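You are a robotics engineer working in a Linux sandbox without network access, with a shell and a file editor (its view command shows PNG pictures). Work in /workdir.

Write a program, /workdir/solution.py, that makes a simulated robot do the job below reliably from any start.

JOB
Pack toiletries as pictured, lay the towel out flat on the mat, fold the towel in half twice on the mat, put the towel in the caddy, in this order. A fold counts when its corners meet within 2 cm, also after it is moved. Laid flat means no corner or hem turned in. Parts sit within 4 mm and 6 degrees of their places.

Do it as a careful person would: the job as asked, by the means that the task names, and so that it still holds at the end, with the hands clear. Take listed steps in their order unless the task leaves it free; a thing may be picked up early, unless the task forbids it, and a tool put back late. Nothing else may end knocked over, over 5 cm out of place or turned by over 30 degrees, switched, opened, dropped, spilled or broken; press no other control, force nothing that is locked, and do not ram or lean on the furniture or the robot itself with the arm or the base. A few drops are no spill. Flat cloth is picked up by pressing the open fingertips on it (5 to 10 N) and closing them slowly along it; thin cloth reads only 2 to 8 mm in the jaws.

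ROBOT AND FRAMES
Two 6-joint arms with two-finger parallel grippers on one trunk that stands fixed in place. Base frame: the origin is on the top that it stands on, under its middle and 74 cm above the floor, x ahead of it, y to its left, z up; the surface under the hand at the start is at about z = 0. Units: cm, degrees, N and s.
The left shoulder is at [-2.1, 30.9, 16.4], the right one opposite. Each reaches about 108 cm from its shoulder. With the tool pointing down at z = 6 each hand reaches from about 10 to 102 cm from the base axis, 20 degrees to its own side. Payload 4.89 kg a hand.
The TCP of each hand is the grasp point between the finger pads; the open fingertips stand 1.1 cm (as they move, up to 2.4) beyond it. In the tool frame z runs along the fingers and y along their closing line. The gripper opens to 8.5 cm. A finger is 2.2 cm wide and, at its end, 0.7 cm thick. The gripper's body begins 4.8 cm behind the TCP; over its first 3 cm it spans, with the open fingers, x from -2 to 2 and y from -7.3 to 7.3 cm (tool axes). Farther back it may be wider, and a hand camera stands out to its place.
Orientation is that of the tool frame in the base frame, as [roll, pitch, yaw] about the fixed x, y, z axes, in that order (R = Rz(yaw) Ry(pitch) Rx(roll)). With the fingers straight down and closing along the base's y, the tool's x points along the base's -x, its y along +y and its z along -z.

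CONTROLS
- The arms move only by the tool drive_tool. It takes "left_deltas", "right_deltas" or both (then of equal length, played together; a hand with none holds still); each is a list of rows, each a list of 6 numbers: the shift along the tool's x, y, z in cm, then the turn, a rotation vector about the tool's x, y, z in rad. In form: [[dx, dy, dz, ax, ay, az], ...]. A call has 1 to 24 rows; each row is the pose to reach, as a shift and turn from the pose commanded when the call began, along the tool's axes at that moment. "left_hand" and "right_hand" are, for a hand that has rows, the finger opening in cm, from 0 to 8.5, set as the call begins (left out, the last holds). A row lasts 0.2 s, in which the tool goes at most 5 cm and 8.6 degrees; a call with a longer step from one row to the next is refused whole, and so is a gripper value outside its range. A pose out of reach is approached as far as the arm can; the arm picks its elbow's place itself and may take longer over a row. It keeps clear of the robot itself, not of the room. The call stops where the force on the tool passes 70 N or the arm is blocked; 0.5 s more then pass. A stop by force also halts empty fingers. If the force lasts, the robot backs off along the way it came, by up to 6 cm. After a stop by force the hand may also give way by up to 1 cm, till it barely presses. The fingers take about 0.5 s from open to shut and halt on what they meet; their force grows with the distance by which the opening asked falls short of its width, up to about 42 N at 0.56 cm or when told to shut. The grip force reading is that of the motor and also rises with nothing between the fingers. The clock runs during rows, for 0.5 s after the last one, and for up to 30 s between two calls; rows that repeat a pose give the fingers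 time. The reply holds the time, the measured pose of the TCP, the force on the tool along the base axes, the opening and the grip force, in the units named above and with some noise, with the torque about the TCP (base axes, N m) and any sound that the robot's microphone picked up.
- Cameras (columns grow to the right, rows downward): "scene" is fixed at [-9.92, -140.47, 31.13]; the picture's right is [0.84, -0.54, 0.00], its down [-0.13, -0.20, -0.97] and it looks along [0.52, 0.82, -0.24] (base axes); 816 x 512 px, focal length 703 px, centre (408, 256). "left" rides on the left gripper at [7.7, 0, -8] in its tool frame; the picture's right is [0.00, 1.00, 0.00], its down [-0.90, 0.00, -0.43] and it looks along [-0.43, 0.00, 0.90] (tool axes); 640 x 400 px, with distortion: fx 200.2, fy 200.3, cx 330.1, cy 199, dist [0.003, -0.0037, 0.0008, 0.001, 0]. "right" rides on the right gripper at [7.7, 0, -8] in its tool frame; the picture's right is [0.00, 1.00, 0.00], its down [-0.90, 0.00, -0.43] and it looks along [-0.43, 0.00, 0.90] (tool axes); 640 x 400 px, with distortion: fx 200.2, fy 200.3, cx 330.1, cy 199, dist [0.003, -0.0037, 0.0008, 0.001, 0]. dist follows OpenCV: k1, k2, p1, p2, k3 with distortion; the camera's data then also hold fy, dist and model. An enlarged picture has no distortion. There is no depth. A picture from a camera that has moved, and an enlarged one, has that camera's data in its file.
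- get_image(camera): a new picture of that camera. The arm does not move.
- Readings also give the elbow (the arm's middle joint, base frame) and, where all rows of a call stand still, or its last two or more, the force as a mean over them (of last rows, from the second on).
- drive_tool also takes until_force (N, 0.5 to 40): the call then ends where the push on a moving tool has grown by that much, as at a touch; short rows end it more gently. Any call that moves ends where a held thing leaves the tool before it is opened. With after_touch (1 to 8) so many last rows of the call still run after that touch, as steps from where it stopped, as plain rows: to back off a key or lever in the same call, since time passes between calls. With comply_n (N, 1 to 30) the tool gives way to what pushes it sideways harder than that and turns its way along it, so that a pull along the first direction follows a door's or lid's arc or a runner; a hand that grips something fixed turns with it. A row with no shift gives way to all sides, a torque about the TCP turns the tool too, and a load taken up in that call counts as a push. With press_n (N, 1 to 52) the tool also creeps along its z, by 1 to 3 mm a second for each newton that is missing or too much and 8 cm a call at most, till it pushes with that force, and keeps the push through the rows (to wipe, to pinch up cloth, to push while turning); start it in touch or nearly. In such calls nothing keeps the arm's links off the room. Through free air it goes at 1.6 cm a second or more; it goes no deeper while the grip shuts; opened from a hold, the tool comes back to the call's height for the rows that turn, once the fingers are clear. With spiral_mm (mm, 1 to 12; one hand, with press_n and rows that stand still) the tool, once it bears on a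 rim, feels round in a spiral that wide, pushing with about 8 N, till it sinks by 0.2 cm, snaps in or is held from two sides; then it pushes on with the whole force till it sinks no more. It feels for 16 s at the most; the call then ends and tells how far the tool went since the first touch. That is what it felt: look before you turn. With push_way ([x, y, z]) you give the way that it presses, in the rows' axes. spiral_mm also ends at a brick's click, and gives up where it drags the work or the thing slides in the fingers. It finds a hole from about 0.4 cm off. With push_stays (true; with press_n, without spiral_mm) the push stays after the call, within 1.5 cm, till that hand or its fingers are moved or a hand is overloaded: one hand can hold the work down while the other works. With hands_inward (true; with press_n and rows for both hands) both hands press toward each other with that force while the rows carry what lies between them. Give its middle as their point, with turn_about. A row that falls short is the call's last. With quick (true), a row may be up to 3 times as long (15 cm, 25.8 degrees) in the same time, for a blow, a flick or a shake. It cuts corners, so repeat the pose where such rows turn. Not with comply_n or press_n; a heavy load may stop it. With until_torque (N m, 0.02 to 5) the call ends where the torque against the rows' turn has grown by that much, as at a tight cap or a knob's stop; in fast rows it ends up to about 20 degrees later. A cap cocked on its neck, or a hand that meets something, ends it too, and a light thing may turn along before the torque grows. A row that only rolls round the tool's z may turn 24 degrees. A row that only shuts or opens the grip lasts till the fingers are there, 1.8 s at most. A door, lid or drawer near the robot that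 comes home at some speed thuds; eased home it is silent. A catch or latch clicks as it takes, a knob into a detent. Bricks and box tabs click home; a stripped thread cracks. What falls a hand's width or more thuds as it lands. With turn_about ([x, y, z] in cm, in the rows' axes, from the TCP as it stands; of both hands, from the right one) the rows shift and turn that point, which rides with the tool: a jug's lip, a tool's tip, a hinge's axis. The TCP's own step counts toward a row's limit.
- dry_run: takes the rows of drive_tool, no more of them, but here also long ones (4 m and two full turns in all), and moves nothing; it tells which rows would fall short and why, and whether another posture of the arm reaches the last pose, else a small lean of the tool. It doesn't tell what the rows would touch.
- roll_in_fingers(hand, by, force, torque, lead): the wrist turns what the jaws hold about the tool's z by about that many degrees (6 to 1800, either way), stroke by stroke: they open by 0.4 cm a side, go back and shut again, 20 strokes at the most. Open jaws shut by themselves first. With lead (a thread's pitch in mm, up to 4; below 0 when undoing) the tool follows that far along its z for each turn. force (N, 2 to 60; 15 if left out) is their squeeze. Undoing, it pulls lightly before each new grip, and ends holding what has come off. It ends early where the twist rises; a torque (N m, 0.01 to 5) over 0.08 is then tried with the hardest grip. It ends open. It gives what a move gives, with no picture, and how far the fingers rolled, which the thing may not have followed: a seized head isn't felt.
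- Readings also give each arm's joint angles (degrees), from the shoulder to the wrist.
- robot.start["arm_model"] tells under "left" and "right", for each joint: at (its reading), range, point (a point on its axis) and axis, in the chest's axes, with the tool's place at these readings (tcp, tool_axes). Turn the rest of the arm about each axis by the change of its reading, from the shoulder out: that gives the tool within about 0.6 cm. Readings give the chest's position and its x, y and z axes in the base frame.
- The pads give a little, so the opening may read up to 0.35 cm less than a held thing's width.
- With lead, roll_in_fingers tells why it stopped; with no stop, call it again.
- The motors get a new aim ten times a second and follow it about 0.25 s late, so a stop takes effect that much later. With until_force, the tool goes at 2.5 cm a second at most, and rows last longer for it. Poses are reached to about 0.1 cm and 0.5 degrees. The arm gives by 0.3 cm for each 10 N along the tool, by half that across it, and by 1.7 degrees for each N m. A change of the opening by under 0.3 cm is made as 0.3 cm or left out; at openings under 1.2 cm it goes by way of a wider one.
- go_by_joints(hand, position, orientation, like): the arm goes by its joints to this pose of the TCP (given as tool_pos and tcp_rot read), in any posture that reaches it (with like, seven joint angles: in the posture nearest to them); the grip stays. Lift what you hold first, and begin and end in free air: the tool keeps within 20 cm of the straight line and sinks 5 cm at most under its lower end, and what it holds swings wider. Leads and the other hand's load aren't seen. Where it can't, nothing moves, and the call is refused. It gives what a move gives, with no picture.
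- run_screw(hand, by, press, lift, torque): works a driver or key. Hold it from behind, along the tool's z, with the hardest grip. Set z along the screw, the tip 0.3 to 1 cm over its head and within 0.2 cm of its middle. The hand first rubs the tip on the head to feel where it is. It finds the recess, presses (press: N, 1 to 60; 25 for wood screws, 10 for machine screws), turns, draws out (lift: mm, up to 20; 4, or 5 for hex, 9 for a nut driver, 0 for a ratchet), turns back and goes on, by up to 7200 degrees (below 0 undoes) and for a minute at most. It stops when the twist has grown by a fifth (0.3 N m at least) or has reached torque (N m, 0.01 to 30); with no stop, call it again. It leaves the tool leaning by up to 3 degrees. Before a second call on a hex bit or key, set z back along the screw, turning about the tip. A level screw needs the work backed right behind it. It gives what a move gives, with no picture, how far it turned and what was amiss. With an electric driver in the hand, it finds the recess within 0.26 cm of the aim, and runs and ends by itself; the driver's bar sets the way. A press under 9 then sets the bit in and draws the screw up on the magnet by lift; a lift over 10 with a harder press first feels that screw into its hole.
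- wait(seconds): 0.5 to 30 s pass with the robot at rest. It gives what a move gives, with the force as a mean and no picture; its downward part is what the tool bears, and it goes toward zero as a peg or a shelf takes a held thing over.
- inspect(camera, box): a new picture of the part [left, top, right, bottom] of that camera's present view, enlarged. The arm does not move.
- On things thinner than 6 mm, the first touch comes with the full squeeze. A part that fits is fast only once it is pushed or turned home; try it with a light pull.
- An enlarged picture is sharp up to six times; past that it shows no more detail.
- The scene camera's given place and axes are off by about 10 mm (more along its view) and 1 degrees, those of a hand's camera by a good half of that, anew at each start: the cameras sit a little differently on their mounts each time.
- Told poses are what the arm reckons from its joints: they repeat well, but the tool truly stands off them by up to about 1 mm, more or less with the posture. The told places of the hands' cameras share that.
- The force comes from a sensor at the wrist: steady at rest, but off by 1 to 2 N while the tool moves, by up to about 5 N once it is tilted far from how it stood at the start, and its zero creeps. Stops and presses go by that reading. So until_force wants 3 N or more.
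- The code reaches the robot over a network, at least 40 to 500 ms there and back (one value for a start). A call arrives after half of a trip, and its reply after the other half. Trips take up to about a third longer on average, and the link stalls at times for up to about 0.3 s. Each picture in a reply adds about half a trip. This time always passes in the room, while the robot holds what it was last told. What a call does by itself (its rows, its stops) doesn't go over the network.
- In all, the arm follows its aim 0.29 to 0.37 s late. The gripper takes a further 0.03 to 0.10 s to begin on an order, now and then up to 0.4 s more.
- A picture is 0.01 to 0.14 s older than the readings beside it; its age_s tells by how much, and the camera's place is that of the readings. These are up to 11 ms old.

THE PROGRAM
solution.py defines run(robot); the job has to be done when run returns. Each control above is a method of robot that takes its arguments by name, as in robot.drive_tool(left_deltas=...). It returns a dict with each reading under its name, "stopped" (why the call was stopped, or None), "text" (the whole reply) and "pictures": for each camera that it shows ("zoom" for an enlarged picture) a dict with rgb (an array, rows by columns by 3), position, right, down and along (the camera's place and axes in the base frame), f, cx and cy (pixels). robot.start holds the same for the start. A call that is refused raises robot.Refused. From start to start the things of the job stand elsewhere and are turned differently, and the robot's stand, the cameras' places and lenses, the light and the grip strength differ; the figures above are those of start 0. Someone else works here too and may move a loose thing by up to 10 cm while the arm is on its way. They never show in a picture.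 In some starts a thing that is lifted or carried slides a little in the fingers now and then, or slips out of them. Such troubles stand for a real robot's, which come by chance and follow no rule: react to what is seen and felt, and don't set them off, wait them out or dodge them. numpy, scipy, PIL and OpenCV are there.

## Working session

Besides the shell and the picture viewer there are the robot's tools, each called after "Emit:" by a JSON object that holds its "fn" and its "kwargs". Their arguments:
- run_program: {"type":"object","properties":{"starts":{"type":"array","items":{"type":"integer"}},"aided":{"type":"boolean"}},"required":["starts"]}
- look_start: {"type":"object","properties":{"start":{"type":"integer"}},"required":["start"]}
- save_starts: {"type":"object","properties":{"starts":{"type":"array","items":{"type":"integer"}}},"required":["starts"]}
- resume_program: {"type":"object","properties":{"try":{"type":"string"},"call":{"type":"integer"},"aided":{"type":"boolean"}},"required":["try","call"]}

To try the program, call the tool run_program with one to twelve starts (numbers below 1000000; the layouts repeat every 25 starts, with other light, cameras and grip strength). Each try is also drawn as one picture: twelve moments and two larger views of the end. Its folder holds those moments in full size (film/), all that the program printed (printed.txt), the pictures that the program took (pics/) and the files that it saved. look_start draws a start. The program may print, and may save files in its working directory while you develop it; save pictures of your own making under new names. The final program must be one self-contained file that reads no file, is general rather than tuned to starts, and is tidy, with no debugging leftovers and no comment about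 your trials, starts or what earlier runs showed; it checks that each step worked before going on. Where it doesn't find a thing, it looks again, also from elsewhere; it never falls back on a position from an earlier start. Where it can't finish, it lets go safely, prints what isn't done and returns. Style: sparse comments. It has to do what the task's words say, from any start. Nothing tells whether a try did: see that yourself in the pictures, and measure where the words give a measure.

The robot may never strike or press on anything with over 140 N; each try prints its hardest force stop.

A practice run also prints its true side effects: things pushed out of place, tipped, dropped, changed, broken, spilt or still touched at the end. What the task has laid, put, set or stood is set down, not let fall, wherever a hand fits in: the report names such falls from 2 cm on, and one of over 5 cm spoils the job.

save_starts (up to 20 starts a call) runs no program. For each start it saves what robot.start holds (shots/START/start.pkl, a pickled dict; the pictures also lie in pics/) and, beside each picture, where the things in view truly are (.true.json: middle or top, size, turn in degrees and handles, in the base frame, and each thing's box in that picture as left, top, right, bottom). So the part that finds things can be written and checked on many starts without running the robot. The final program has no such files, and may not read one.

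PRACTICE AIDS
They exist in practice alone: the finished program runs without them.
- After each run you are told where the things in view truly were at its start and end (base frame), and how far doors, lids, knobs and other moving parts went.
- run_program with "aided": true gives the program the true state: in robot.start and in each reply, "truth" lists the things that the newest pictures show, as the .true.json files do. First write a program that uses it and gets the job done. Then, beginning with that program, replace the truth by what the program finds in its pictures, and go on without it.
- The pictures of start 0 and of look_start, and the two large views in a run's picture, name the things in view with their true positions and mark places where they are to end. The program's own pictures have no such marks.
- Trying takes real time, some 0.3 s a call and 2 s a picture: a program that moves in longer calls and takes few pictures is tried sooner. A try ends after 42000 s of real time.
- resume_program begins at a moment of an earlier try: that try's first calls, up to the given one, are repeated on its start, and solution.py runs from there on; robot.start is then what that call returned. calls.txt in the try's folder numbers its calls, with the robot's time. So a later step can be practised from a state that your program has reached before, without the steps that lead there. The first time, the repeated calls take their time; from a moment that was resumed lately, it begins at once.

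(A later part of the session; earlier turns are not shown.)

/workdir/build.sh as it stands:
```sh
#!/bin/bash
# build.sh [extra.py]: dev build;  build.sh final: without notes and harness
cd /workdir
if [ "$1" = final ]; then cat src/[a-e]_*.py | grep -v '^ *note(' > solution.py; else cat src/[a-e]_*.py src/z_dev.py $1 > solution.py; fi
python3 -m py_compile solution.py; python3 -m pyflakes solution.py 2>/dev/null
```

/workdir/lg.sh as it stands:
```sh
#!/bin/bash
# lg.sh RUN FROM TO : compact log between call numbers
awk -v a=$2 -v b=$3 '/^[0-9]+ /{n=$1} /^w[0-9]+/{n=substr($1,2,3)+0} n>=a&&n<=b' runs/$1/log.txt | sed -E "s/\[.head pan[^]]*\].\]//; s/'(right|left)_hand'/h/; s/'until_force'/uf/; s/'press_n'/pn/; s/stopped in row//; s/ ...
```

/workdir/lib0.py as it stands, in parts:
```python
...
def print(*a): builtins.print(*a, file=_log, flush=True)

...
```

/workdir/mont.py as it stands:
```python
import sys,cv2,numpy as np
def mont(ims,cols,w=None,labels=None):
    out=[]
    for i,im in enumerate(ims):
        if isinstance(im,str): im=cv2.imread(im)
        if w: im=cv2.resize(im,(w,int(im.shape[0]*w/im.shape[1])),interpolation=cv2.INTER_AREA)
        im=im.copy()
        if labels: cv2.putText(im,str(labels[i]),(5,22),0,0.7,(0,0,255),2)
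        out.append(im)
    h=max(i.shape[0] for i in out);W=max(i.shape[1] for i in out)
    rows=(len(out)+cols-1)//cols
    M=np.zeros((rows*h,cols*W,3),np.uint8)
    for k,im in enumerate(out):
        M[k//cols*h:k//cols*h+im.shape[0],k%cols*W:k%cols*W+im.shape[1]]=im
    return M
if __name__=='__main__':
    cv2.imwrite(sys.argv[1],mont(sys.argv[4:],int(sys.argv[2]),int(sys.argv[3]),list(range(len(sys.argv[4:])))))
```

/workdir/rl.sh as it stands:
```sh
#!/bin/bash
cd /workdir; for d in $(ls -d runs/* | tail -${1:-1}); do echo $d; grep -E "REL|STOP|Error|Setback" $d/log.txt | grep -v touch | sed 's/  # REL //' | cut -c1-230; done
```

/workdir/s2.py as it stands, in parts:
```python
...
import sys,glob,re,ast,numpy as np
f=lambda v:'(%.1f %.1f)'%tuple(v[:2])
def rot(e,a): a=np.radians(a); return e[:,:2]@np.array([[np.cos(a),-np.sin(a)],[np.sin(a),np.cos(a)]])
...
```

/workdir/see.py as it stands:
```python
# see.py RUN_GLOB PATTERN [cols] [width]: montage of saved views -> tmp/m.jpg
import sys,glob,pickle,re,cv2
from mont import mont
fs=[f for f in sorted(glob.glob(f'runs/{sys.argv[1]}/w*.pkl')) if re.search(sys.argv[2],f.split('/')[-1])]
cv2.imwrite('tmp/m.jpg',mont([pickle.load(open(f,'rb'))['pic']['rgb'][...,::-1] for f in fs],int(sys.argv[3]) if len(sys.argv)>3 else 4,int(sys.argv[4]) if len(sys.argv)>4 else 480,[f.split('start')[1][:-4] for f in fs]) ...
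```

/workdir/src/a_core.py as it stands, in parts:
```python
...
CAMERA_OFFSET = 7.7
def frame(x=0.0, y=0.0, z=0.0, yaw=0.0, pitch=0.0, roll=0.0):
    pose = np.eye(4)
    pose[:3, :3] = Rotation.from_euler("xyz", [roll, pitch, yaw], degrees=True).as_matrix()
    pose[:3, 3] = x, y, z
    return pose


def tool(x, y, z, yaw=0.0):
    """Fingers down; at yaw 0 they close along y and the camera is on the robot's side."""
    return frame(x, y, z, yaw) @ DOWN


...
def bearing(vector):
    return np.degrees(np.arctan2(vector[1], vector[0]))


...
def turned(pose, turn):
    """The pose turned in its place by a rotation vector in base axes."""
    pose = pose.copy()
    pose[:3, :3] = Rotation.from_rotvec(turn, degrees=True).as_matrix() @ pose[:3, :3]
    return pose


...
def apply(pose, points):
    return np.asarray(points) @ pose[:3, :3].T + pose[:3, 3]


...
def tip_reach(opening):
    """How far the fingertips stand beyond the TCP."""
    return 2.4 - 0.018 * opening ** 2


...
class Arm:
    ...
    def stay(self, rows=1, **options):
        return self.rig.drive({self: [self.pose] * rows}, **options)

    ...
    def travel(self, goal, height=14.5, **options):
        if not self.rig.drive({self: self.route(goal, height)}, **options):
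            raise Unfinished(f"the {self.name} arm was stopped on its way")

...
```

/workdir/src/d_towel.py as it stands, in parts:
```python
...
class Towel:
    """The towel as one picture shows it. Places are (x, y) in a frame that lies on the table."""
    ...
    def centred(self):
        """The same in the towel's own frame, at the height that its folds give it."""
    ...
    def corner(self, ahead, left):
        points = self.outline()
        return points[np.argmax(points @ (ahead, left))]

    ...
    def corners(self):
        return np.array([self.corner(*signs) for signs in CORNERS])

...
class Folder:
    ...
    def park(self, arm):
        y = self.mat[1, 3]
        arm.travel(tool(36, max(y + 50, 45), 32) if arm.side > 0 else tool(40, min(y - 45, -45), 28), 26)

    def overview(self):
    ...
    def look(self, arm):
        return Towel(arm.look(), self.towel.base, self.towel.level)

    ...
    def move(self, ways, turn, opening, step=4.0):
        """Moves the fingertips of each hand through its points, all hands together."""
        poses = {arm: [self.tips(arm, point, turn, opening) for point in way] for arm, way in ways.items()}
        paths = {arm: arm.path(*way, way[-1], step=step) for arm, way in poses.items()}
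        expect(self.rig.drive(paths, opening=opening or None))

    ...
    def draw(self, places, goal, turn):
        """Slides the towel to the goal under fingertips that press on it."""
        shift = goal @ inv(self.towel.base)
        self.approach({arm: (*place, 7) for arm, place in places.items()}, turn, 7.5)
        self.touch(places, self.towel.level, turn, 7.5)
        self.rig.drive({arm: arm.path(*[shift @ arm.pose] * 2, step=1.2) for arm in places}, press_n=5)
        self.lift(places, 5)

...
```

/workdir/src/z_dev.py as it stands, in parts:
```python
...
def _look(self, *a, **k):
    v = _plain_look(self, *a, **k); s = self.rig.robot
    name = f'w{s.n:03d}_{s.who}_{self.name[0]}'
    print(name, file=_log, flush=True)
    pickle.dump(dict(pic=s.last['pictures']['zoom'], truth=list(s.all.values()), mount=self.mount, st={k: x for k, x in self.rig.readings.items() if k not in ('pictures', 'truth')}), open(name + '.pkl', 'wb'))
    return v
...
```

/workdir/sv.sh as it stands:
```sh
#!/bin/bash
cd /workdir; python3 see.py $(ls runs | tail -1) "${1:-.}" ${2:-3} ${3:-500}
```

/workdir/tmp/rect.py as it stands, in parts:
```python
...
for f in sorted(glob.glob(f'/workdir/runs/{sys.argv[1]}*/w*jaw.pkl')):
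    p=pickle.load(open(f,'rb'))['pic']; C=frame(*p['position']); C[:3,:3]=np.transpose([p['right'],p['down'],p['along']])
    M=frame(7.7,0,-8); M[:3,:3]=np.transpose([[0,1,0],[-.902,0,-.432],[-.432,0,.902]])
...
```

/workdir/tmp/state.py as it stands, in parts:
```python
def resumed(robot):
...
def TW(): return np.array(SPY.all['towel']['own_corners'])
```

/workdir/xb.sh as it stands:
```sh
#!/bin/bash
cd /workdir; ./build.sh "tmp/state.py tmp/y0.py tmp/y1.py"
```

```bash
cd /workdir
cat > tmp/y0.py <<'E'
def SAVE(p, im, kind, tag=''):
    p = dict(p); p['rgb'] = np.ascontiguousarray(im); cv2.putText(p['rgb'], tag, (5, p['rgb'].shape[0] - 12), 0, 1.3, (255, 255, 0), 3)
    pickle.dump(dict(pic=p), open(f'w{SPY.n:03d}_{kind}.pkl', 'wb')); return ''
def JAW(arm, tag='', box=(210, 110, 450, 260)):
    p = SPY.inspect(camera=arm.name, box=list(box))['pictures']['zoom']
    return SAVE(p, (255 * (np.rot90(p['rgb'], -1 if p['right'][2] < 0 else 1) / 255) ** .7).astype('u1'), 'jaw', tag)
def SIDE(arm, at, size=16, tag=''):
    x, y, z = apply(inv(arm.pose @ frame(CAMERA_OFFSET, 0, -8, pitch=-25.6)), at)
    u, v, w = 330 + 200 * y / z, 199 - 200 * x / z, min(200 * size / z, 318); h = w * 400 / 640
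    u = np.clip(u, w, 640 - w); v = np.clip(v, h, 400 - h)
    p = SPY.inspect(camera=arm.name, box=[int(u - w), int(v - h), int(u + w), int(v + h)])['pictures']['zoom']
    return SAVE(p, p['rgb'][::-1, ::-1] if p['down'][2] > 0.3 else p['rgb'], 'side', tag)
def SCENE(at, size=22, tag=''):
    global _SP
    if '_SP' not in globals(): _SP = SPY.get_image(camera='scene')['pictures']['scene']
    p = _SP
    d = np.array(at) - p['position']; z = d @ p['along']
    u, v = p['cx'] + p['f'] * (d @ p['right']) / z, p['cy'] + p['f'] * (d @ p['down']) / z
    H, W = p['rgb'].shape[:2]; w = min(W / 2, size * p['f'] / z); h = w * H / W
    u = np.clip(u, w, W - w); v = np.clip(v, h, H - h)
    p = SPY.inspect(camera='scene', box=[int(u - w), int(v - h), int(u + w), int(v + h)])['pictures']['zoom']
    return SAVE(p, p['rgb'], 'side', tag)
def offs(F):
    c = apply(inv(F), TW()); return (c - c[1])[[0, 2, 3], :2]
fm = lambda a: ''.join('(%.1f %.1f)' % tuple(v) for v in a)
def REL(tag, F):
    c = TW(); print('  # REL', tag, fm(offs(F)), '=%.1f' % max(norm((a - b)[:2]) for a in c for b in c), 'c1', apply(inv(F), c[1]).round(1), 'z', c[[2, 3, 0], 2], 'top', SPY.all['towel']['top_z'], file=_log, flush=True)
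def LT(base, x, z, lean, o=1.5, y=0): return base @ frame(x, y, z, 0, lean) @ tool(-o / 2, 0, tip_reach(o), 90)
def xpresent(f, H=90):
    arm = f.rig.right; E = frame(37, max(f.mat[1, 3] - 18, -25), 0, H); goal = E @ frame(7, 11)
    f.park(f.rig.left); f.draw({arm: (0, 0)}, goal, -90)
    return xcorner(f, E)
def xcorner(f, E):
    arm = f.rig.right
    arm.travel(E @ tool(0, -4, 16, -70), opening=8.5)
    t = Towel(arm.look(), E, 1.2); return E @ frame(*t.corner(-1, -1))
E
cat > tmp/y1.py <<'E'
def dev_run(robot):
    f = resumed(robot); arm, helper = f.rig.right, f.rig.left; f.overview(); K = xpresent(f); REL('before', K)
    end = K @ frame(yaw=-135)
    arm.travel(LT(end, 7, 2, 55, 6), 10, opening=6)
    for k, inset in enumerate((7, 5.8, 8.5)):
        stops = [end @ frame(-inset, 0, h, 0, -25) @ tool(0, 0, tip_reach(8.5)) for h in (6.5, 4, 0.3)]
        if k == 0: helper.travel(stops[0], 20, opening=8.5)
        helper.move(stops[1]); helper.move(stops[2], step=0.4, until_force=3.5)
        arm.move(LT(end, 2, 1, 60, 6))
        for o in (7, 5.5, 4):
            helper.stay(2, opening=o, press_n=6); JAW(arm, f'{inset} {o}'); REL(f'{inset} {o}', K)
        helper.stay(2, opening=8.5, press_n=5); helper.move(helper.pose @ frame(z=-4)); JAW(arm); REL('back', K)
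E
./xb.sh
```

```text
(no output)
```

Emit:
{"fn": "resume_program", "kwargs": {"try": "060_start120", "call": 186, "aided": true}}

```text
start 120: the program ran to its end; ended at 451 s after 49 calls; force stops 0; side effects: none; picture: runs/078_start120/film.png
truly, at the start (base frame, cm): caddy middle [26.9, -92.2, 1.6], turned -95.0 degrees; soap dish middle [31.5, -68.5, 1.3], turned -90.0 degrees; pink soap middle [40.0, -68.5, 1.6], turned -85.0 degrees; travel shampoo middle [46.0, -76.6, 5.1], turned 0.0 degrees; soap dish lid middle [48.3, -68.5, 1.5], turned -90.0 degrees; shampoo cap middle [35.0, -76.6, 1.3], turned 90.0 degrees; towel middle [32.4, -21.6, 0.4], its own corners [[18.9, 1.6, 0.6], [17.9, -42.5, 0.4], [45.4, -44.2, 0.4], [46.3, -0.2, 0.3]], 100% lying open; mat top [38.5, -33.0, 0.2], turned -90.0 degrees; caddy top [22.2, -91.8, 0.4], turned -95.0 degrees; mosquito trap middle [47.0, 4.5, 6.8], turned -90.0 degrees; emergency lantern middle [47.3, 16.4, 7.5], turned -90.0 degrees; green lead middle [32.0, 13.8, 0.2]; white toiletry tray middle [40.0, -71.0, 0.6], turned -90.0 degrees; yellow lead middle [22.5, 10.3, 0.2]; wifi router middle [48.1, 27.8, 7.3], turned -90.0 degrees
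truly, at the end (base frame, cm): caddy middle [26.8, -92.3, 1.6], turned -95.0 degrees; travel shampoo middle [38.9, -99.2, 5.1], turned -95.0 degrees; soap dish lid middle [39.8, -89.6, 2.6], turned -96.0 degrees; shampoo cap middle [38.9, -99.2, 9.5], turned 85.0 degrees; towel middle [25.4, -17.9, 1.3], its own corners [[34.9, -24.7, 2.2], [35.4, -24.8, 0.4], [35.7, -25.6, 1.2], [36.2, -24.2, 1.5]], 26% lying open; mat top [38.5, -33.0, 0.2], turned -90.0 degrees; caddy top [22.2, -91.9, 0.4], turned -95.0 degrees; mosquito trap middle [47.0, 4.5, 6.8], turned -90.0 degrees; yellow lead middle [22.5, 10.3, 0.2]; green lead middle [32.0, 13.8, 0.2]; emergency lantern middle [47.3, 16.4, 7.5], turned -90.0 degrees; yellow small plug middle [24.7, 24.2, 0.6], turned 0.0 degrees; yellow wide plug middle [20.3, 24.2, 0.5], turned 0.0 degrees; white toiletry tray middle [40.0, -71.0, 0.6], turned -90.0 degrees
```

```bash
cd /workdir && ./rl.sh; grep -c "out of reach" runs/078*/log.txt; ./sv.sh jaw 6 300
```

```text
runs/078_start120
before (0.1 0.7)(-0.5 -0.4)(0.3 -0.6) =1.3 c1 [0.4 0.3 0.4] z [1.  1.6 2.2] top 3.2
7 7 (0.5 0.4)(-0.5 -0.5)(0.4 -0.6) =1.3 c1 [0.2 0.1 0.4] z [1.1 1.6 2.5] top 3.6
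7 5.5 (0.9 0.1)(-0.4 -0.6)(0.6 -0.6) =1.5 c1 [0.  0.1 0.5] z [1.5 2.1 3.1] top 4.2
7 4 (1.3 0.2)(-0.5 -0.4)(0.8 -0.4) =1.9 c1 [-0.3  0.1  0.4] z [1.6 3.  3.7] top 4.4
back (0.1 0.6)(-0.6 -0.4)(0.4 -0.7) =1.3 c1 [0.2 0.4 0.4] z [1.1 1.6 2.2] top 3.2
5.8 7 (0.3 0.5)(-0.6 -0.5)(0.6 -0.6) =1.3 c1 [0.1 0.4 0.4] z [1.5 2.4 3.2] top 3.8
5.8 5.5 (0.4 0.8)(-0.5 -0.1)(1.0 -0.3) =1.5 c1 [-0.2  0.3  0.5] z [2.5 3.4 4.1] top 4.4
5.8 4 (0.6 0.8)(0.2 -0.2)(1.5 -0.4) =1.6 c1 [-0.3  0.4  1.2] z [3.9 3.9 4.5] top 4.7
back (-0.1 0.7)(-0.7 -0.4)(0.5 -0.7) =1.5 c1 [0.4 0.5 0.4] z [1.1 1.6 2.2] top 3.2
8.5 7 (0.2 0.5)(-0.6 -0.5)(0.7 -0.7) =1.3 c1 [0.2 0.3 0.5] z [1.1 1.6 2.5] top 3.7
8.5 5.5 (0.6 0.4)(-0.4 -0.4)(1.1 -0.7) =1.5 c1 [-0.1  0.3  0.4] z [2.  2.6 3.5] top 4.3
8.5 4 (0.9 0.6)(-0.3 -0.3)(1.2 -0.5) =1.5 c1 [-0.3  0.4  0.4] z [3.1 3.4 4.7] top 4.9
back (0.1 0.5)(-0.8 -0.3)(0.6 -0.8) =1.5 c1 [0.5 0.6 0.4] z [1.2 1.5 2.2] top 3.3
0
12
```

View /workdir/tmp/m.jpg

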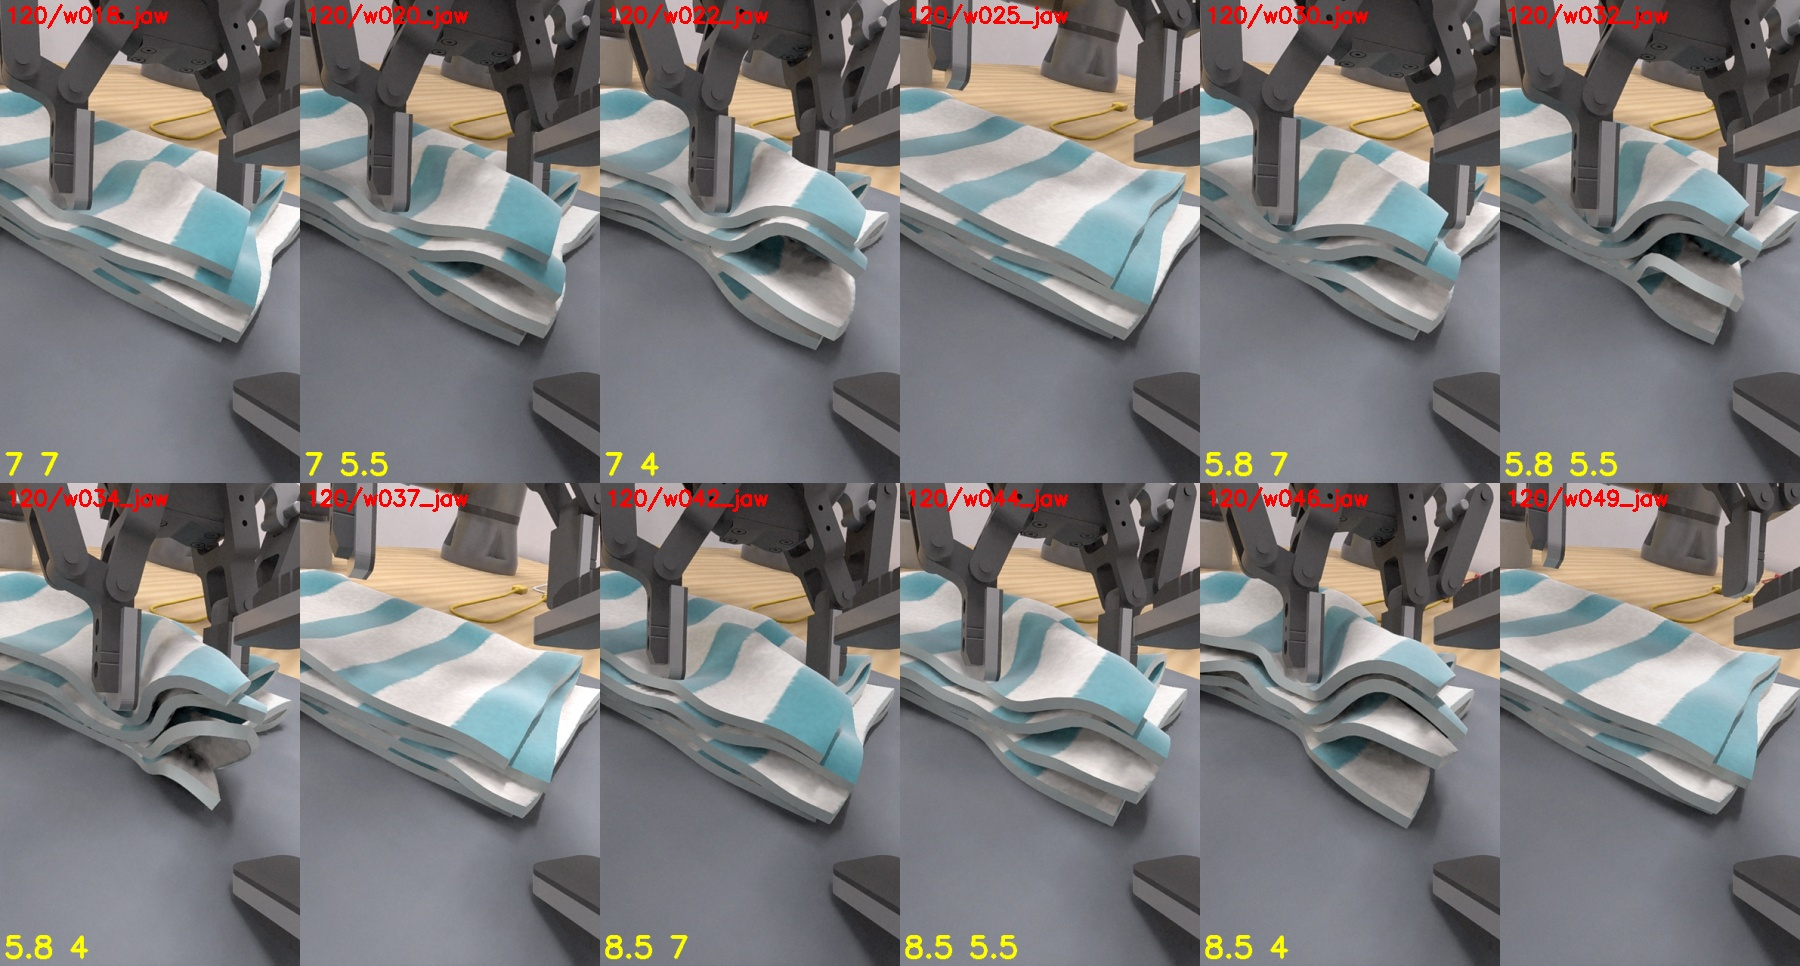

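```bash
cd /workdir
cat >> tmp/y0.py <<'E'
def xfind(f, goal):
    arm = f.rig.right
    arm.travel(goal @ tool(5, -4, 20, 0), opening=8.5)
    t = Towel(arm.look(), goal).centred()
    return t.base @ frame(t.corner(-1, -1)[0], t.corners[1:3, 1].mean())
def xpresent(f):
    arm = f.rig.right; goal = frame(36, max(f.mat[1, 3] - 18, -25), 0, 55) @ frame(y=11)
    f.park(f.rig.left); f.draw({arm: (0, 0)}, goal, -90); return goal
def xenter(f, K, at=7.4, depth=2.5):
    arm, helper = f.rig.right, f.rig.left; end = K @ frame(at, 0, 0, -90)
    arm.travel(LT(end, 7, 2, 55, 6), 10, opening=6)
    stops = [end @ frame(-4.5, -0.4, h, 0, -30) @ tool(0, 0, tip_reach(8.5)) for h in (6.5, 4, 0.3)]
    helper.travel(stops[0], 20, opening=8.5); helper.move(stops[1]); helper.move(stops[2], step=0.4, until_force=3.5)
    helper.stay(2, opening=7, press_n=6)
    arm.move(LT(end, 1, 0.72, 48, 6)); arm.move(LT(end, -1, 0.72, 48, 6), LT(end, -1.8, 1.0, 62, 6), step=0.3)
    helper.stay(2, opening=5.5, press_n=6)
    arm.move(LT(end, -depth, 1.0, 62, 6), step=0.4)
    helper.stay(2, opening=8.5, press_n=5); helper.move(helper.pose @ frame(z=-6))
def xpin(f, K, x=10.5, y=8.5):
    helper = f.rig.left
    stops = [K @ frame(x, y, h, -90, -30) @ tool(0, 0, tip_reach(3)) for h in (6.5, 4, 0.3)]
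    helper.move(stops[0]); helper.move(stops[1], opening=3); helper.move(stops[2], step=0.4, until_force=4.5)
E
cat > tmp/y1.py <<'E'
def dev_run(robot):
    f = resumed(robot); arm, helper = f.rig.right, f.rig.left; f.overview(); goal = xpresent(f)
    for k in range(2):
        K = xfind(f, goal); REL('before', K)
        xenter(f, K); REL('in', K); JAW(arm, 'in')
        xpin(f, K)
        D = K @ frame(2.4, 3.0, 0, -122)
        arm.move(LT(D, 0, 1, 62, 6), step=0.4); JAW(arm, 'slid'); REL('slid', K)
        for o in (4, 2.5, 0): arm.move(LT(D, 0, 1.2, 52, max(o, 1.5)), opening=o)
        JAW(arm, 'shut'); REL(f'shut {arm.opening}', K)
        helper.move(helper.pose @ frame(z=-6)); helper.travel(turned(tool(40, f.mat[1, 3] + 26, 14, -90), (-55, 0, 0)), 24, opening=8.5)
        S = lambda t: k == 0 and SIDE(helper, apply(D, (-9, 0, 10)), 22, t)
        arm.move(LT(D, -3.5, 10, 42), step=2); S('up')
        arm.move(LT(D, -13, 29, 15), step=2); S('hang'); REL('hang', K)
        arm.move(LT(D, -19, 27, 15), LT(D, -19, 23.5, 15), LT(D, -9, 17, 30), step=1.2); S('half')
        arm.move(LT(D, -2.5, 9, 40), LT(D, 0, 2.6, 42), step=1.2); S('down'); REL('down', K)
        arm.move(LT(D, 0, 2.6, 42, 4.5), opening=4.5); arm.move(LT(D, 6, 5.5, 42, 4.5), step=0.6); S('out'); JAW(arm, 'out'); REL('out', K)
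    xfind(f, goal)
E
./xb.sh
```

```text
(no output)
```

Emit:
{"fn": "resume_program", "kwargs": {"try": "060_start120", "call": 186, "aided": true}}

```text
start 120: the program ran to its end; ended at 530 s after 80 calls; force stops 0; side effects: none; picture: runs/079_start120/film.png
truly, at the start (base frame, cm): caddy middle [26.9, -92.2, 1.6], turned -95.0 degrees; soap dish middle [31.5, -68.5, 1.3], turned -90.0 degrees; pink soap middle [40.0, -68.5, 1.6], turned -85.0 degrees; travel shampoo middle [46.0, -76.6, 5.1], turned 0.0 degrees; soap dish lid middle [48.3, -68.5, 1.5], turned -90.0 degrees; shampoo cap middle [35.0, -76.6, 1.3], turned 90.0 degrees; towel middle [32.4, -21.6, 0.4], its own corners [[18.9, 1.6, 0.6], [17.9, -42.5, 0.4], [45.4, -44.2, 0.4], [46.3, -0.2, 0.3]], 100% lying open; mat top [38.5, -33.0, 0.2], turned -90.0 degrees; caddy top [22.2, -91.8, 0.4], turned -95.0 degrees; mosquito trap middle [47.0, 4.5, 6.8], turned -90.0 degrees; emergency lantern middle [47.3, 16.4, 7.5], turned -90.0 degrees; green lead middle [32.0, 13.8, 0.2]; white toiletry tray middle [40.0, -71.0, 0.6], turned -90.0 degrees; yellow lead middle [22.5, 10.3, 0.2]; wifi router middle [48.1, 27.8, 7.3], turned -90.0 degrees
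truly, at the end (base frame, cm): caddy middle [26.8, -92.3, 1.6], turned -95.0 degrees; travel shampoo middle [38.9, -99.2, 5.1], turned -95.0 degrees; soap dish lid middle [39.8, -89.6, 2.6], turned -96.0 degrees; shampoo cap middle [38.9, -99.2, 9.5], turned 85.0 degrees; towel middle [27.9, -21.5, 1.7], its own corners [[30.2, -31.6, 1.8], [26.2, -30.8, 1.3], [28.6, -32.8, 0.7], [30.8, -31.8, 1.0]], 27% lying open; mat top [38.5, -33.0, 0.2], turned -90.0 degrees; caddy top [22.2, -91.9, 0.4], turned -95.0 degrees; mosquito trap middle [47.0, 4.5, 6.8], turned -90.0 degrees; emergency lantern middle [47.3, 16.4, 7.5], turned -90.0 degrees; green lead middle [32.0, 13.8, 0.2]; yellow lead middle [22.5, 10.3, 0.2]; wifi router middle [48.1, 27.8, 7.3], turned -90.0 degrees; yellow small plug middle [24.7, 24.2, 0.6], turned 0.0 degrees; green small plug middle [34.2, 28.5, 0.5], turned 0.0 degrees; yellow wide plug middle [20.3, 24.2, 0.5], turned 0.0 degrees; green wide plug middle [29.8, 28.7, 0.5], turned 0.0 degrees
```

```bash
cd /workdir && cat > two.sh <<'E'
#!/bin/bash
# two.sh RE1 c1 RE2 c2 [W]: two montages stacked
cd /workdir; W=${5:-1600}; ./sv.sh "$1" $2 $((W/$2)); cp tmp/m.jpg tmp/m1.jpg; ./sv.sh "$3" $4 $((W/$4))
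python3 -c "
import cv2,numpy as np
a,b=cv2.imread('tmp/m1.jpg'),cv2.imread('tmp/m.jpg');w=min(a.shape[1],b.shape[1]);cv2.imwrite('tmp/m.jpg',np.vstack([a[:,:w],b[:,:w]]))"
E
chmod +x two.sh; sed -i 's/REL|STOP|Error|Setback/REL|STOP|Error|Setback|out of reach/' rl.sh; ./rl.sh; ./two.sh jaw 8 "side|xfind" 4
```

```text
runs/079_start120
before (0.1 0.6)(-0.4 -0.5)(0.3 -0.6) =1.2 c1 [-0.3  0.9  0.4] z [1.  1.6 2.2] top 3.3
in (-0.5 0.6)(-0.9 -0.6)(-0.3 -0.6) =1.3 c1 [0.6 1.  0.4] z [1.  1.6 2.2] top 3.9
slid (0.8 -0.2)(-0.8 -0.7)(0.6 -1.4) =1.6 c1 [-0.9  2.3  1.1] z [3.  3.5 3.8] top 3.8
shut 0.85 (0.7 -0.3)(-0.2 -0.5)(0.9 -1.1) =1.4 c1 [-0.7  2.3  1.5] z [4.2 4.5 4.4] top 4.5
hang (1.7 0.7)(0.6 0.5)(2.0 0.2) =2.0 c1 [ 6.4 14.2 31. ] z [33.1 33.2 32.7] top 33.2
down (1.5 -0.3)(0.5 -0.5)(1.7 -1.1) =2.1 c1 [-1.3  2.7  3.5] z [5.9 6.1 6. ] top 6.1
out (1.4 -2.2)(-0.3 -1.9)(1.4 -2.7) =3.0 c1 [-2.5  3.4  1.3] z [1.1 1.  2.4] top 4.1
before (1.7 -2.0)(-0.0 -1.9)(1.7 -2.5) =3.0 c1 [-0.2  3.1  1.3] z [1.1 1.  2.4] top 4.1
in (1.1 -1.5)(0.3 -1.9)(1.8 -2.4) =3.0 c1 [0.7 2.7 0.7] z [0.8 1.9 2.8] top 4.7
slid (2.0 -2.8)(0.2 -2.8)(2.1 -3.6) =4.2 c1 [-0.6  4.1  2. ] z [3.  3.2 3.8] top 4.1
shut 0.96 (1.9 -2.4)(0.4 -2.3)(2.4 -3.1) =3.9 c1 [-0.5  3.4  1.9] z [4.3 4.4 4.4] top 4.4
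hang (2.8 -1.1)(1.3 -1.0)(3.4 -1.9) =3.9 c1 [ 6.8 15.1 30.4] z [33.2 32.8 32.7] top 33.2
down (2.2 -2.0)(0.7 -1.9)(3.0 -2.7) =4.0 c1 [-0.5  3.6  3.7] z [6.1 5.9 6. ] top 6.1
out (2.1 -3.5)(0.1 -3.1)(2.3 -4.1) =4.7 c1 [-1.7  3.8  1.3] z [0.7 1.  1.8] top 4.3
8
8
```

View /workdir/tmp/m.jpg

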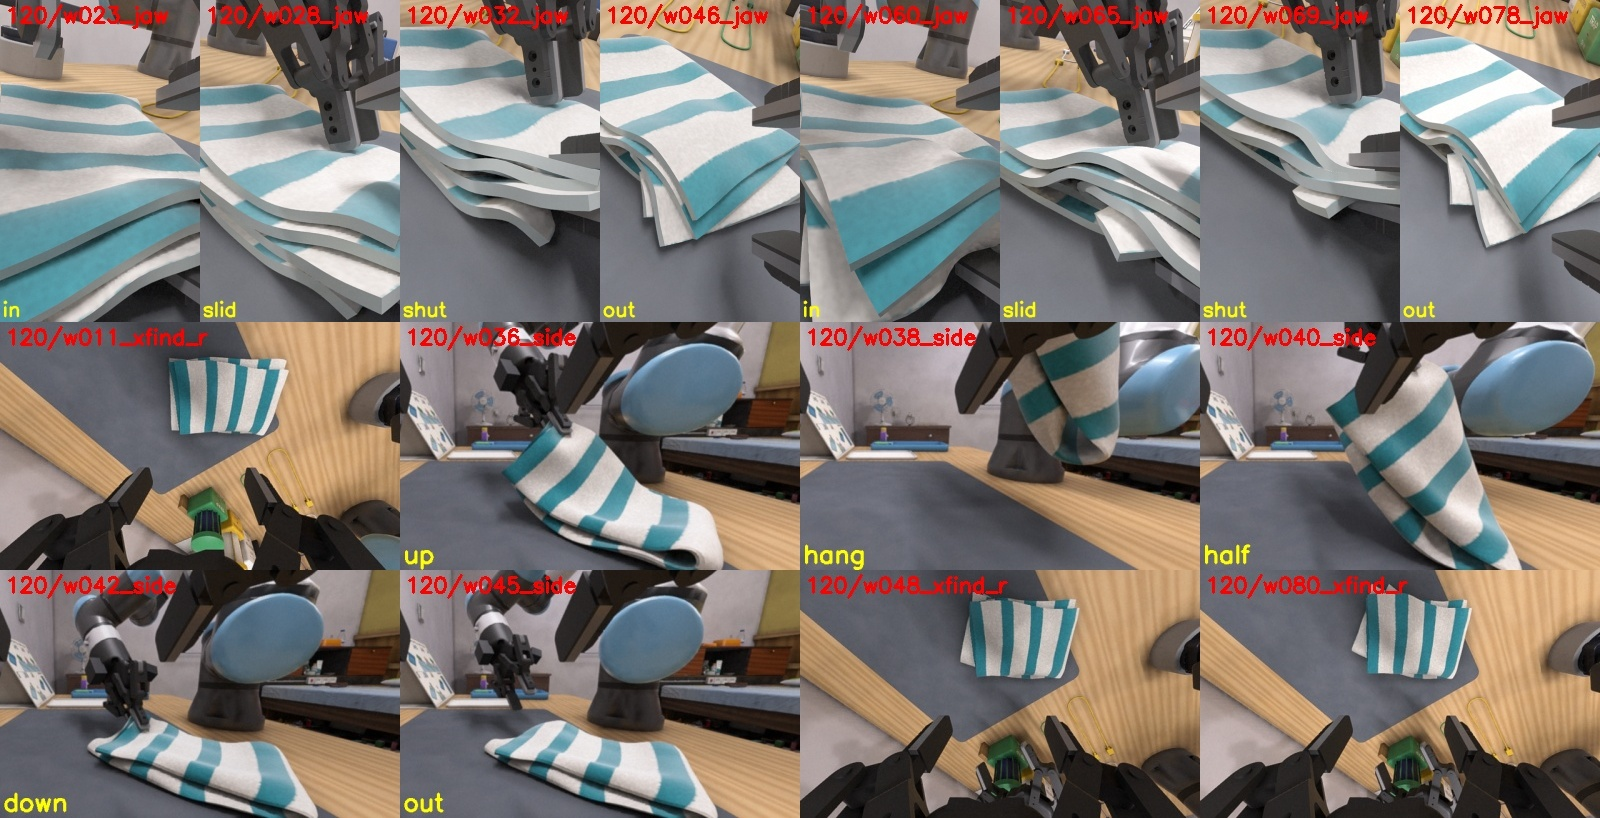

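```bash
cd /workdir
cat >> tmp/y0.py <<'E'
def xenter(f, K, at=4.8, depth=2.5, os=(7.5, 6.2, 5), inset=4.5, side=0):
    arm, helper = f.rig.right, f.rig.left; end = K @ frame(at + side, 0, 0, -90)
    arm.travel(LT(end, 7, 2, 55, 6), 10, opening=6)
    stops = [end @ frame(-inset, -side, h, 0, -30) @ tool(0, 0, tip_reach(os[0])) for h in (6.5, 4, 0.3)]
    helper.travel(stops[0], 20, opening=os[0]); helper.move(stops[1]); helper.move(stops[2], step=0.4, until_force=3.5)
    helper.stay(2, opening=os[1], press_n=6)
    arm.move(LT(end, 1, 0.72, 48, 6)); JAW(arm, 'arch'); arm.move(LT(end, -1, 0.72, 48, 6), LT(end, -1.8, 1.0, 62, 6), step=0.3)
    helper.stay(2, opening=os[2], press_n=6)
    arm.move(LT(end, -depth, 1.0, 62, 6), step=0.4)
    helper.stay(2, opening=os[0], press_n=5); helper.move(helper.pose @ frame(z=-6)); REL('in', K)
    for o in (4, 2.5, 0): arm.move(LT(end, -depth, 1.2, 52, max(o, 1.5)), opening=o)
    JAW(arm, 'shut'); REL(f'shut {arm.opening}', K)
    D = K @ frame(at, depth, 0, bearing((at - 7, depth - 11.5)))
    def P(s, z, lean, o=1.5, D=D, G=inv(D @ frame(z=1.2)) @ end): return D @ frame(s, 0, z, 0, lean - 52) @ LT(G, -depth, 1.2, 52, o)
    return D, P
E
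cat > tmp/y1.py <<'E'
def dev_run(robot):
    f = resumed(robot); arm, helper = f.rig.right, f.rig.left; f.overview(); goal = xpresent(f)
    for k in range(3):
        K = xfind(f, goal); REL('before', K)
        D, P = xenter(f, K)
        helper.travel(turned(tool(44, f.mat[1, 3] + 32, 24, -90), (-50, 0, 0)), 24, opening=8.5)
        S = lambda t: k == 0 and SIDE(helper, apply(D, (-9, 0, 12)), 24, t)
        arm.move(P(-3.5, 10, 42), P(-12, 26, 15), step=2); S('hang'); JAW(arm, 'hang'); REL('hang', K)
        arm.move(P(-17, 24, 15), P(-17, 21, 15), P(-8, 15.5, 30), step=1.2); S('half')
        arm.move(P(-2.2, 8.5, 40), P(0, 2.6, 42), step=1.2); S('down'); REL('down', K)
        arm.move(P(0, 2.6, 42, 4.5), opening=4.5); arm.move(P(6, 5.5, 42, 4.5), step=0.6); S('out'); JAW(arm, 'out'); REL('out', K)
    xfind(f, goal)
E
./xb.sh
```

```text
(no output)
```

Emit:
{"fn": "resume_program", "kwargs": {"try": "060_start120", "call": 186, "aided": true}}

```text
start 120: the program ran to its end; ended at 555 s after 93 calls; force stops 0; side effects: none; picture: runs/080_start120/film.png
truly, at the start (base frame, cm): caddy middle [26.9, -92.2, 1.6], turned -95.0 degrees; soap dish middle [31.5, -68.5, 1.3], turned -90.0 degrees; pink soap middle [40.0, -68.5, 1.6], turned -85.0 degrees; travel shampoo middle [46.0, -76.6, 5.1], turned 0.0 degrees; soap dish lid middle [48.3, -68.5, 1.5], turned -90.0 degrees; shampoo cap middle [35.0, -76.6, 1.3], turned 90.0 degrees; towel middle [32.4, -21.6, 0.4], its own corners [[18.9, 1.6, 0.6], [17.9, -42.5, 0.4], [45.4, -44.2, 0.4], [46.3, -0.2, 0.3]], 100% lying open; mat top [38.5, -33.0, 0.2], turned -90.0 degrees; caddy top [22.2, -91.8, 0.4], turned -95.0 degrees; mosquito trap middle [47.0, 4.5, 6.8],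 turned -90.0 degrees; emergency lantern middle [47.3, 16.4, 7.5], turned -90.0 degrees; green lead middle [32.0, 13.8, 0.2]; white toiletry tray middle [40.0, -71.0, 0.6], turned -90.0 degrees; yellow lead middle [22.5, 10.3, 0.2]; wifi router middle [48.1, 27.8, 7.3], turned -90.0 degrees
truly, at the end (base frame, cm): caddy middle [26.8, -92.3, 1.6], turned -95.0 degrees; travel shampoo middle [38.9, -99.2, 5.1], turned -95.0 degrees; soap dish lid middle [39.8, -89.6, 2.6], turned -96.0 degrees; shampoo cap middle [38.9, -99.2, 9.5], turned 85.0 degrees; towel middle [31.0, -21.0, 2.1], its own corners [[32.8, -31.7, 4.0], [32.4, -30.1, 2.1], [33.3, -32.0, 2.8], [34.0, -31.5, 3.9]], 25% lying open; mat top [38.5, -33.0, 0.2], turned -90.0 degrees; caddy top [22.2, -91.9, 0.4], turned -95.0 degrees; mosquito trap middle [47.0, 4.5, 6.8], turned -90.0 degrees; emergency lantern middle [47.3, 16.4, 7.5], turned -90.0 degrees; green lead middle [32.0, 13.8, 0.2]; yellow lead middle [22.5, 10.3, 0.2]; wifi router middle [48.1, 27.8, 7.3], turned -90.0 degrees; green small plug middle [34.2, 28.5, 0.5], turned 0.0 degrees; yellow small plug middle [24.7, 24.2, 0.6], turned 0.0 degrees; green wide plug middle [29.8, 28.7, 0.5], turned 0.0 degrees; yellow wide plug middle [20.3, 24.2, 0.5], turned 0.0 degrees
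```

```bash
cd /workdir && ./rl.sh; ./two.sh jaw 8 "side|xfind" 4
```

```text
runs/080_start120
before (0.2 0.6)(-0.4 -0.4)(0.3 -0.6) =1.3 c1 [-0.2  0.9  0.4] z [1.  1.6 2.2] top 3.3
in (-0.5 0.6)(-0.9 -0.6)(-0.2 -0.6) =1.3 c1 [0.6 1.2 0.4] z [1.1 1.7 2.4] top 3.9
shut 0.93 (-0.6 0.8)(-1.1 -0.5)(-0.5 -0.2) =1.4 c1 [0.6 0.8 0.4] z [2.  3.5 3.5] top 3.7
hang (-0.4 4.0)(-1.4 2.2)(-0.6 3.0) =4.0 c1 [ 4.  11.6 25.7] z [28.8 29.6 29.3] top 29.6
down (-0.6 1.0)(-1.4 0.0)(-0.6 0.3) =1.4 c1 [0.8 1.1 2.9] z [4.4 5.3 5.4] top 5.4
out (0.1 -0.5)(-0.8 -1.1)(0.2 -1.5) =1.5 c1 [-0.4  1.9  2.7] z [3.5 3.9 4.5] top 4.5
before (0.2 -0.5)(-0.7 -1.2)(0.4 -1.4) =1.5 c1 [0.9 2.4 2.7] z [3.5 3.9 4.5] top 4.5
in (-0.3 -0.4)(-1.1 -1.2)(-0.2 -1.6) =1.6 c1 [1.6 2.5 1.9] z [2.6 3.4 3.9] top 4.8
shut 1.04 (0.1 -0.2)(-1.0 -1.4)(0.1 -1.2) =1.7 c1 [1.3 1.8 1.6] z [2.8 4.1 4.2] top 4.2
hang (0.3 1.4)(-0.7 -0.4)(0.4 0.4) =2.1 c1 [ 4.2 14.  27.2] z [29.1 29.7 29.3] top 29.7
down (-0.1 0.5)(-1.0 -1.1)(-0.1 -0.5) =1.9 c1 [1.4 1.6 3.3] z [4.6 5.7 5.9] top 5.9
out (-0.1 -1.3)(-0.7 -1.8)(0.3 -2.1) =2.1 c1 [1.3 1.2 2.2] z [3.3 4.2 4.6] top 5.4
before (-0.2 -1.3)(-0.9 -1.8)(0.1 -2.1) =2.1 c1 [0.4 2.2 2.2] z [3.3 4.2 4.6] top 5.4
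in (-0.7 -1.3)(-0.9 -1.8)(-0.0 -2.1) =2.1 c1 [1.5 1.9 1. ] z [2.1 3.  3.4] top 5.0
shut 1.04 (-1.0 -0.3)(-1.3 -1.5)(-0.4 -1.2) =1.9 c1 [1.5 1.3 1.1] z [3.  4.4 4.7] top 4.7
hang (-0.4 2.2)(-0.8 0.1)(0.2 1.0) =2.2 c1 [ 4.2 13.2 27.1] z [29.7 30.4 30.5] top 30.5
down (-0.8 0.2)(-0.8 -1.4)(-0.1 -0.8) =1.6 c1 [1.2 1.4 2.9] z [4.7 6.1 6.6] top 6.6
out (-1.0 -1.3)(-0.9 -1.9)(-0.0 -2.1) =2.1 c1 [1.2 1.3 2.1] z [2.8 3.9 4. ] top 6.0
12
8
```

View /workdir/tmp/m.jpg

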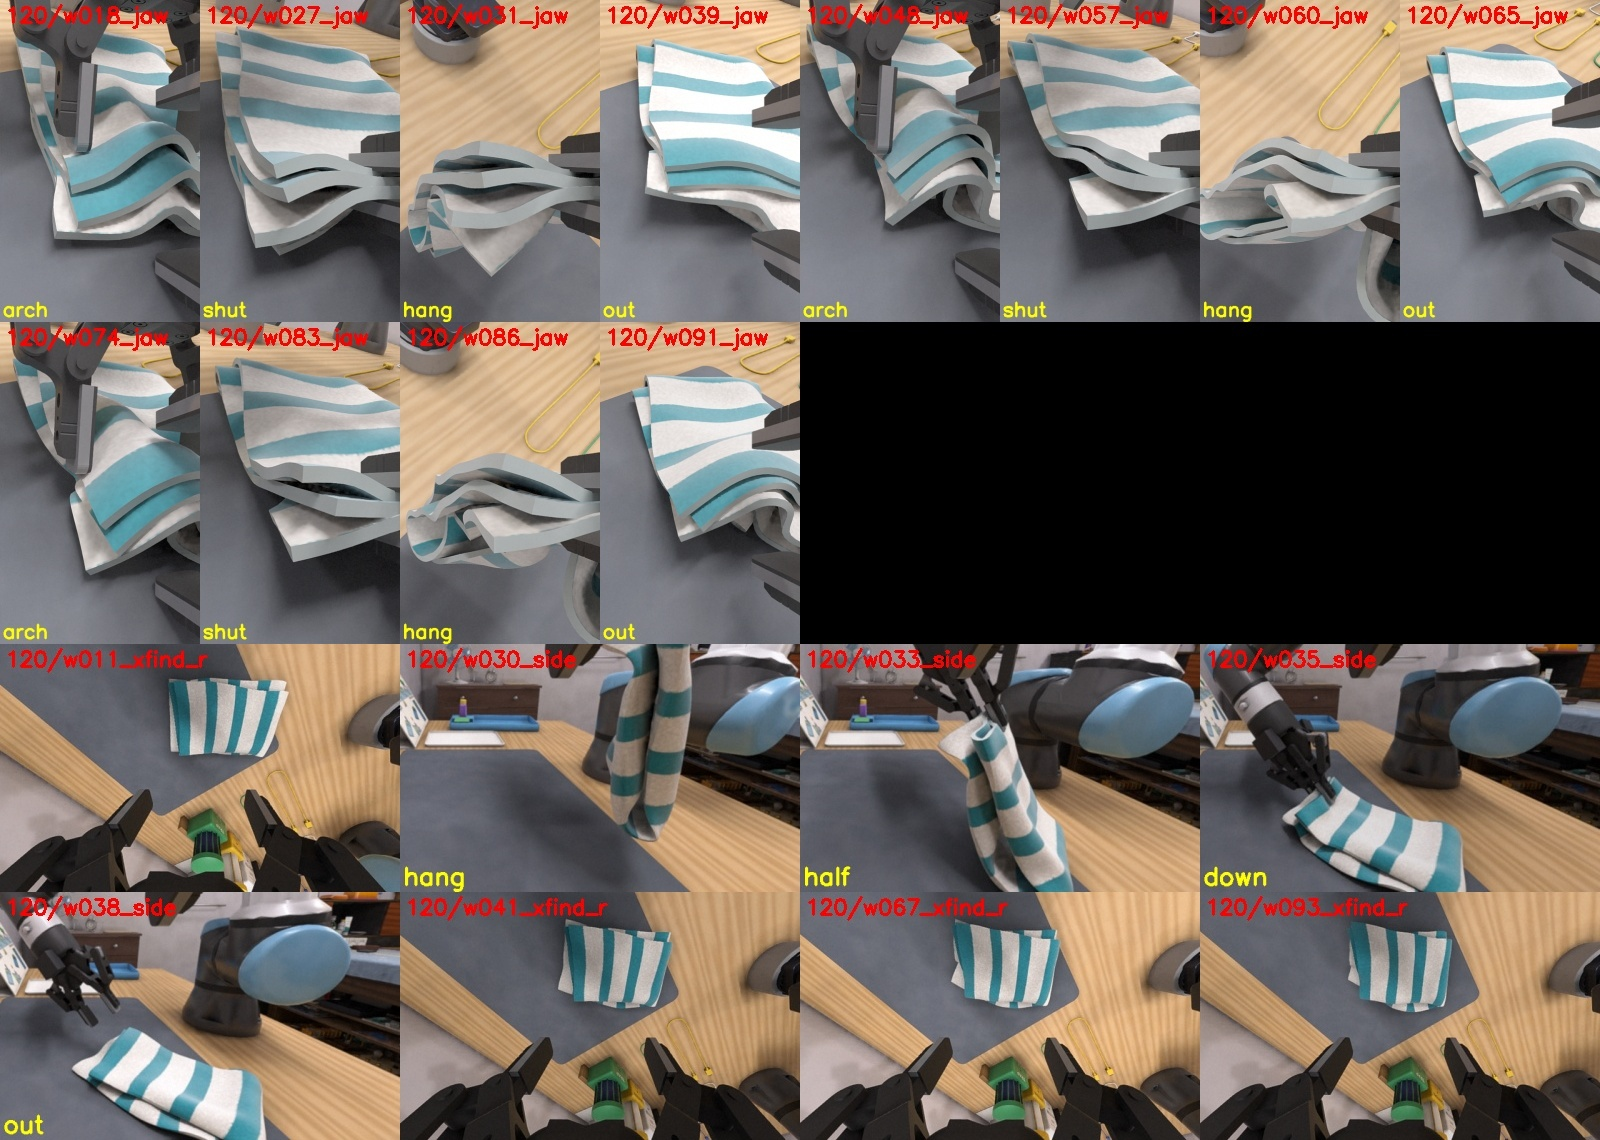

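```bash
cd /workdir; python3 see.py '080_*' 'w033|w035|w038|w039' 4 480; ./lg.sh 080_start120 34 40 220 | grep "= towel"
```

```text
4
 = towel [[30.3,-28.9,5.4],[31.4,-29.0,2.9],[30.6,-30.1,4.4],[30.8,-29.3,5.3]] 5.4 0.24
 = towel [[30.3,-29.2,5.1],[31.0,-29.0,3.4],[30.8,-30.2,4.2],[31.2,-29.5,4.9]] 5.5 0.25
 = towel [[30.5,-29.7,4.5],[30.0,-29.5,2.7],[30.4,-30.8,3.5],[31.3,-30.2,3.9]] 4.5 0.26
```

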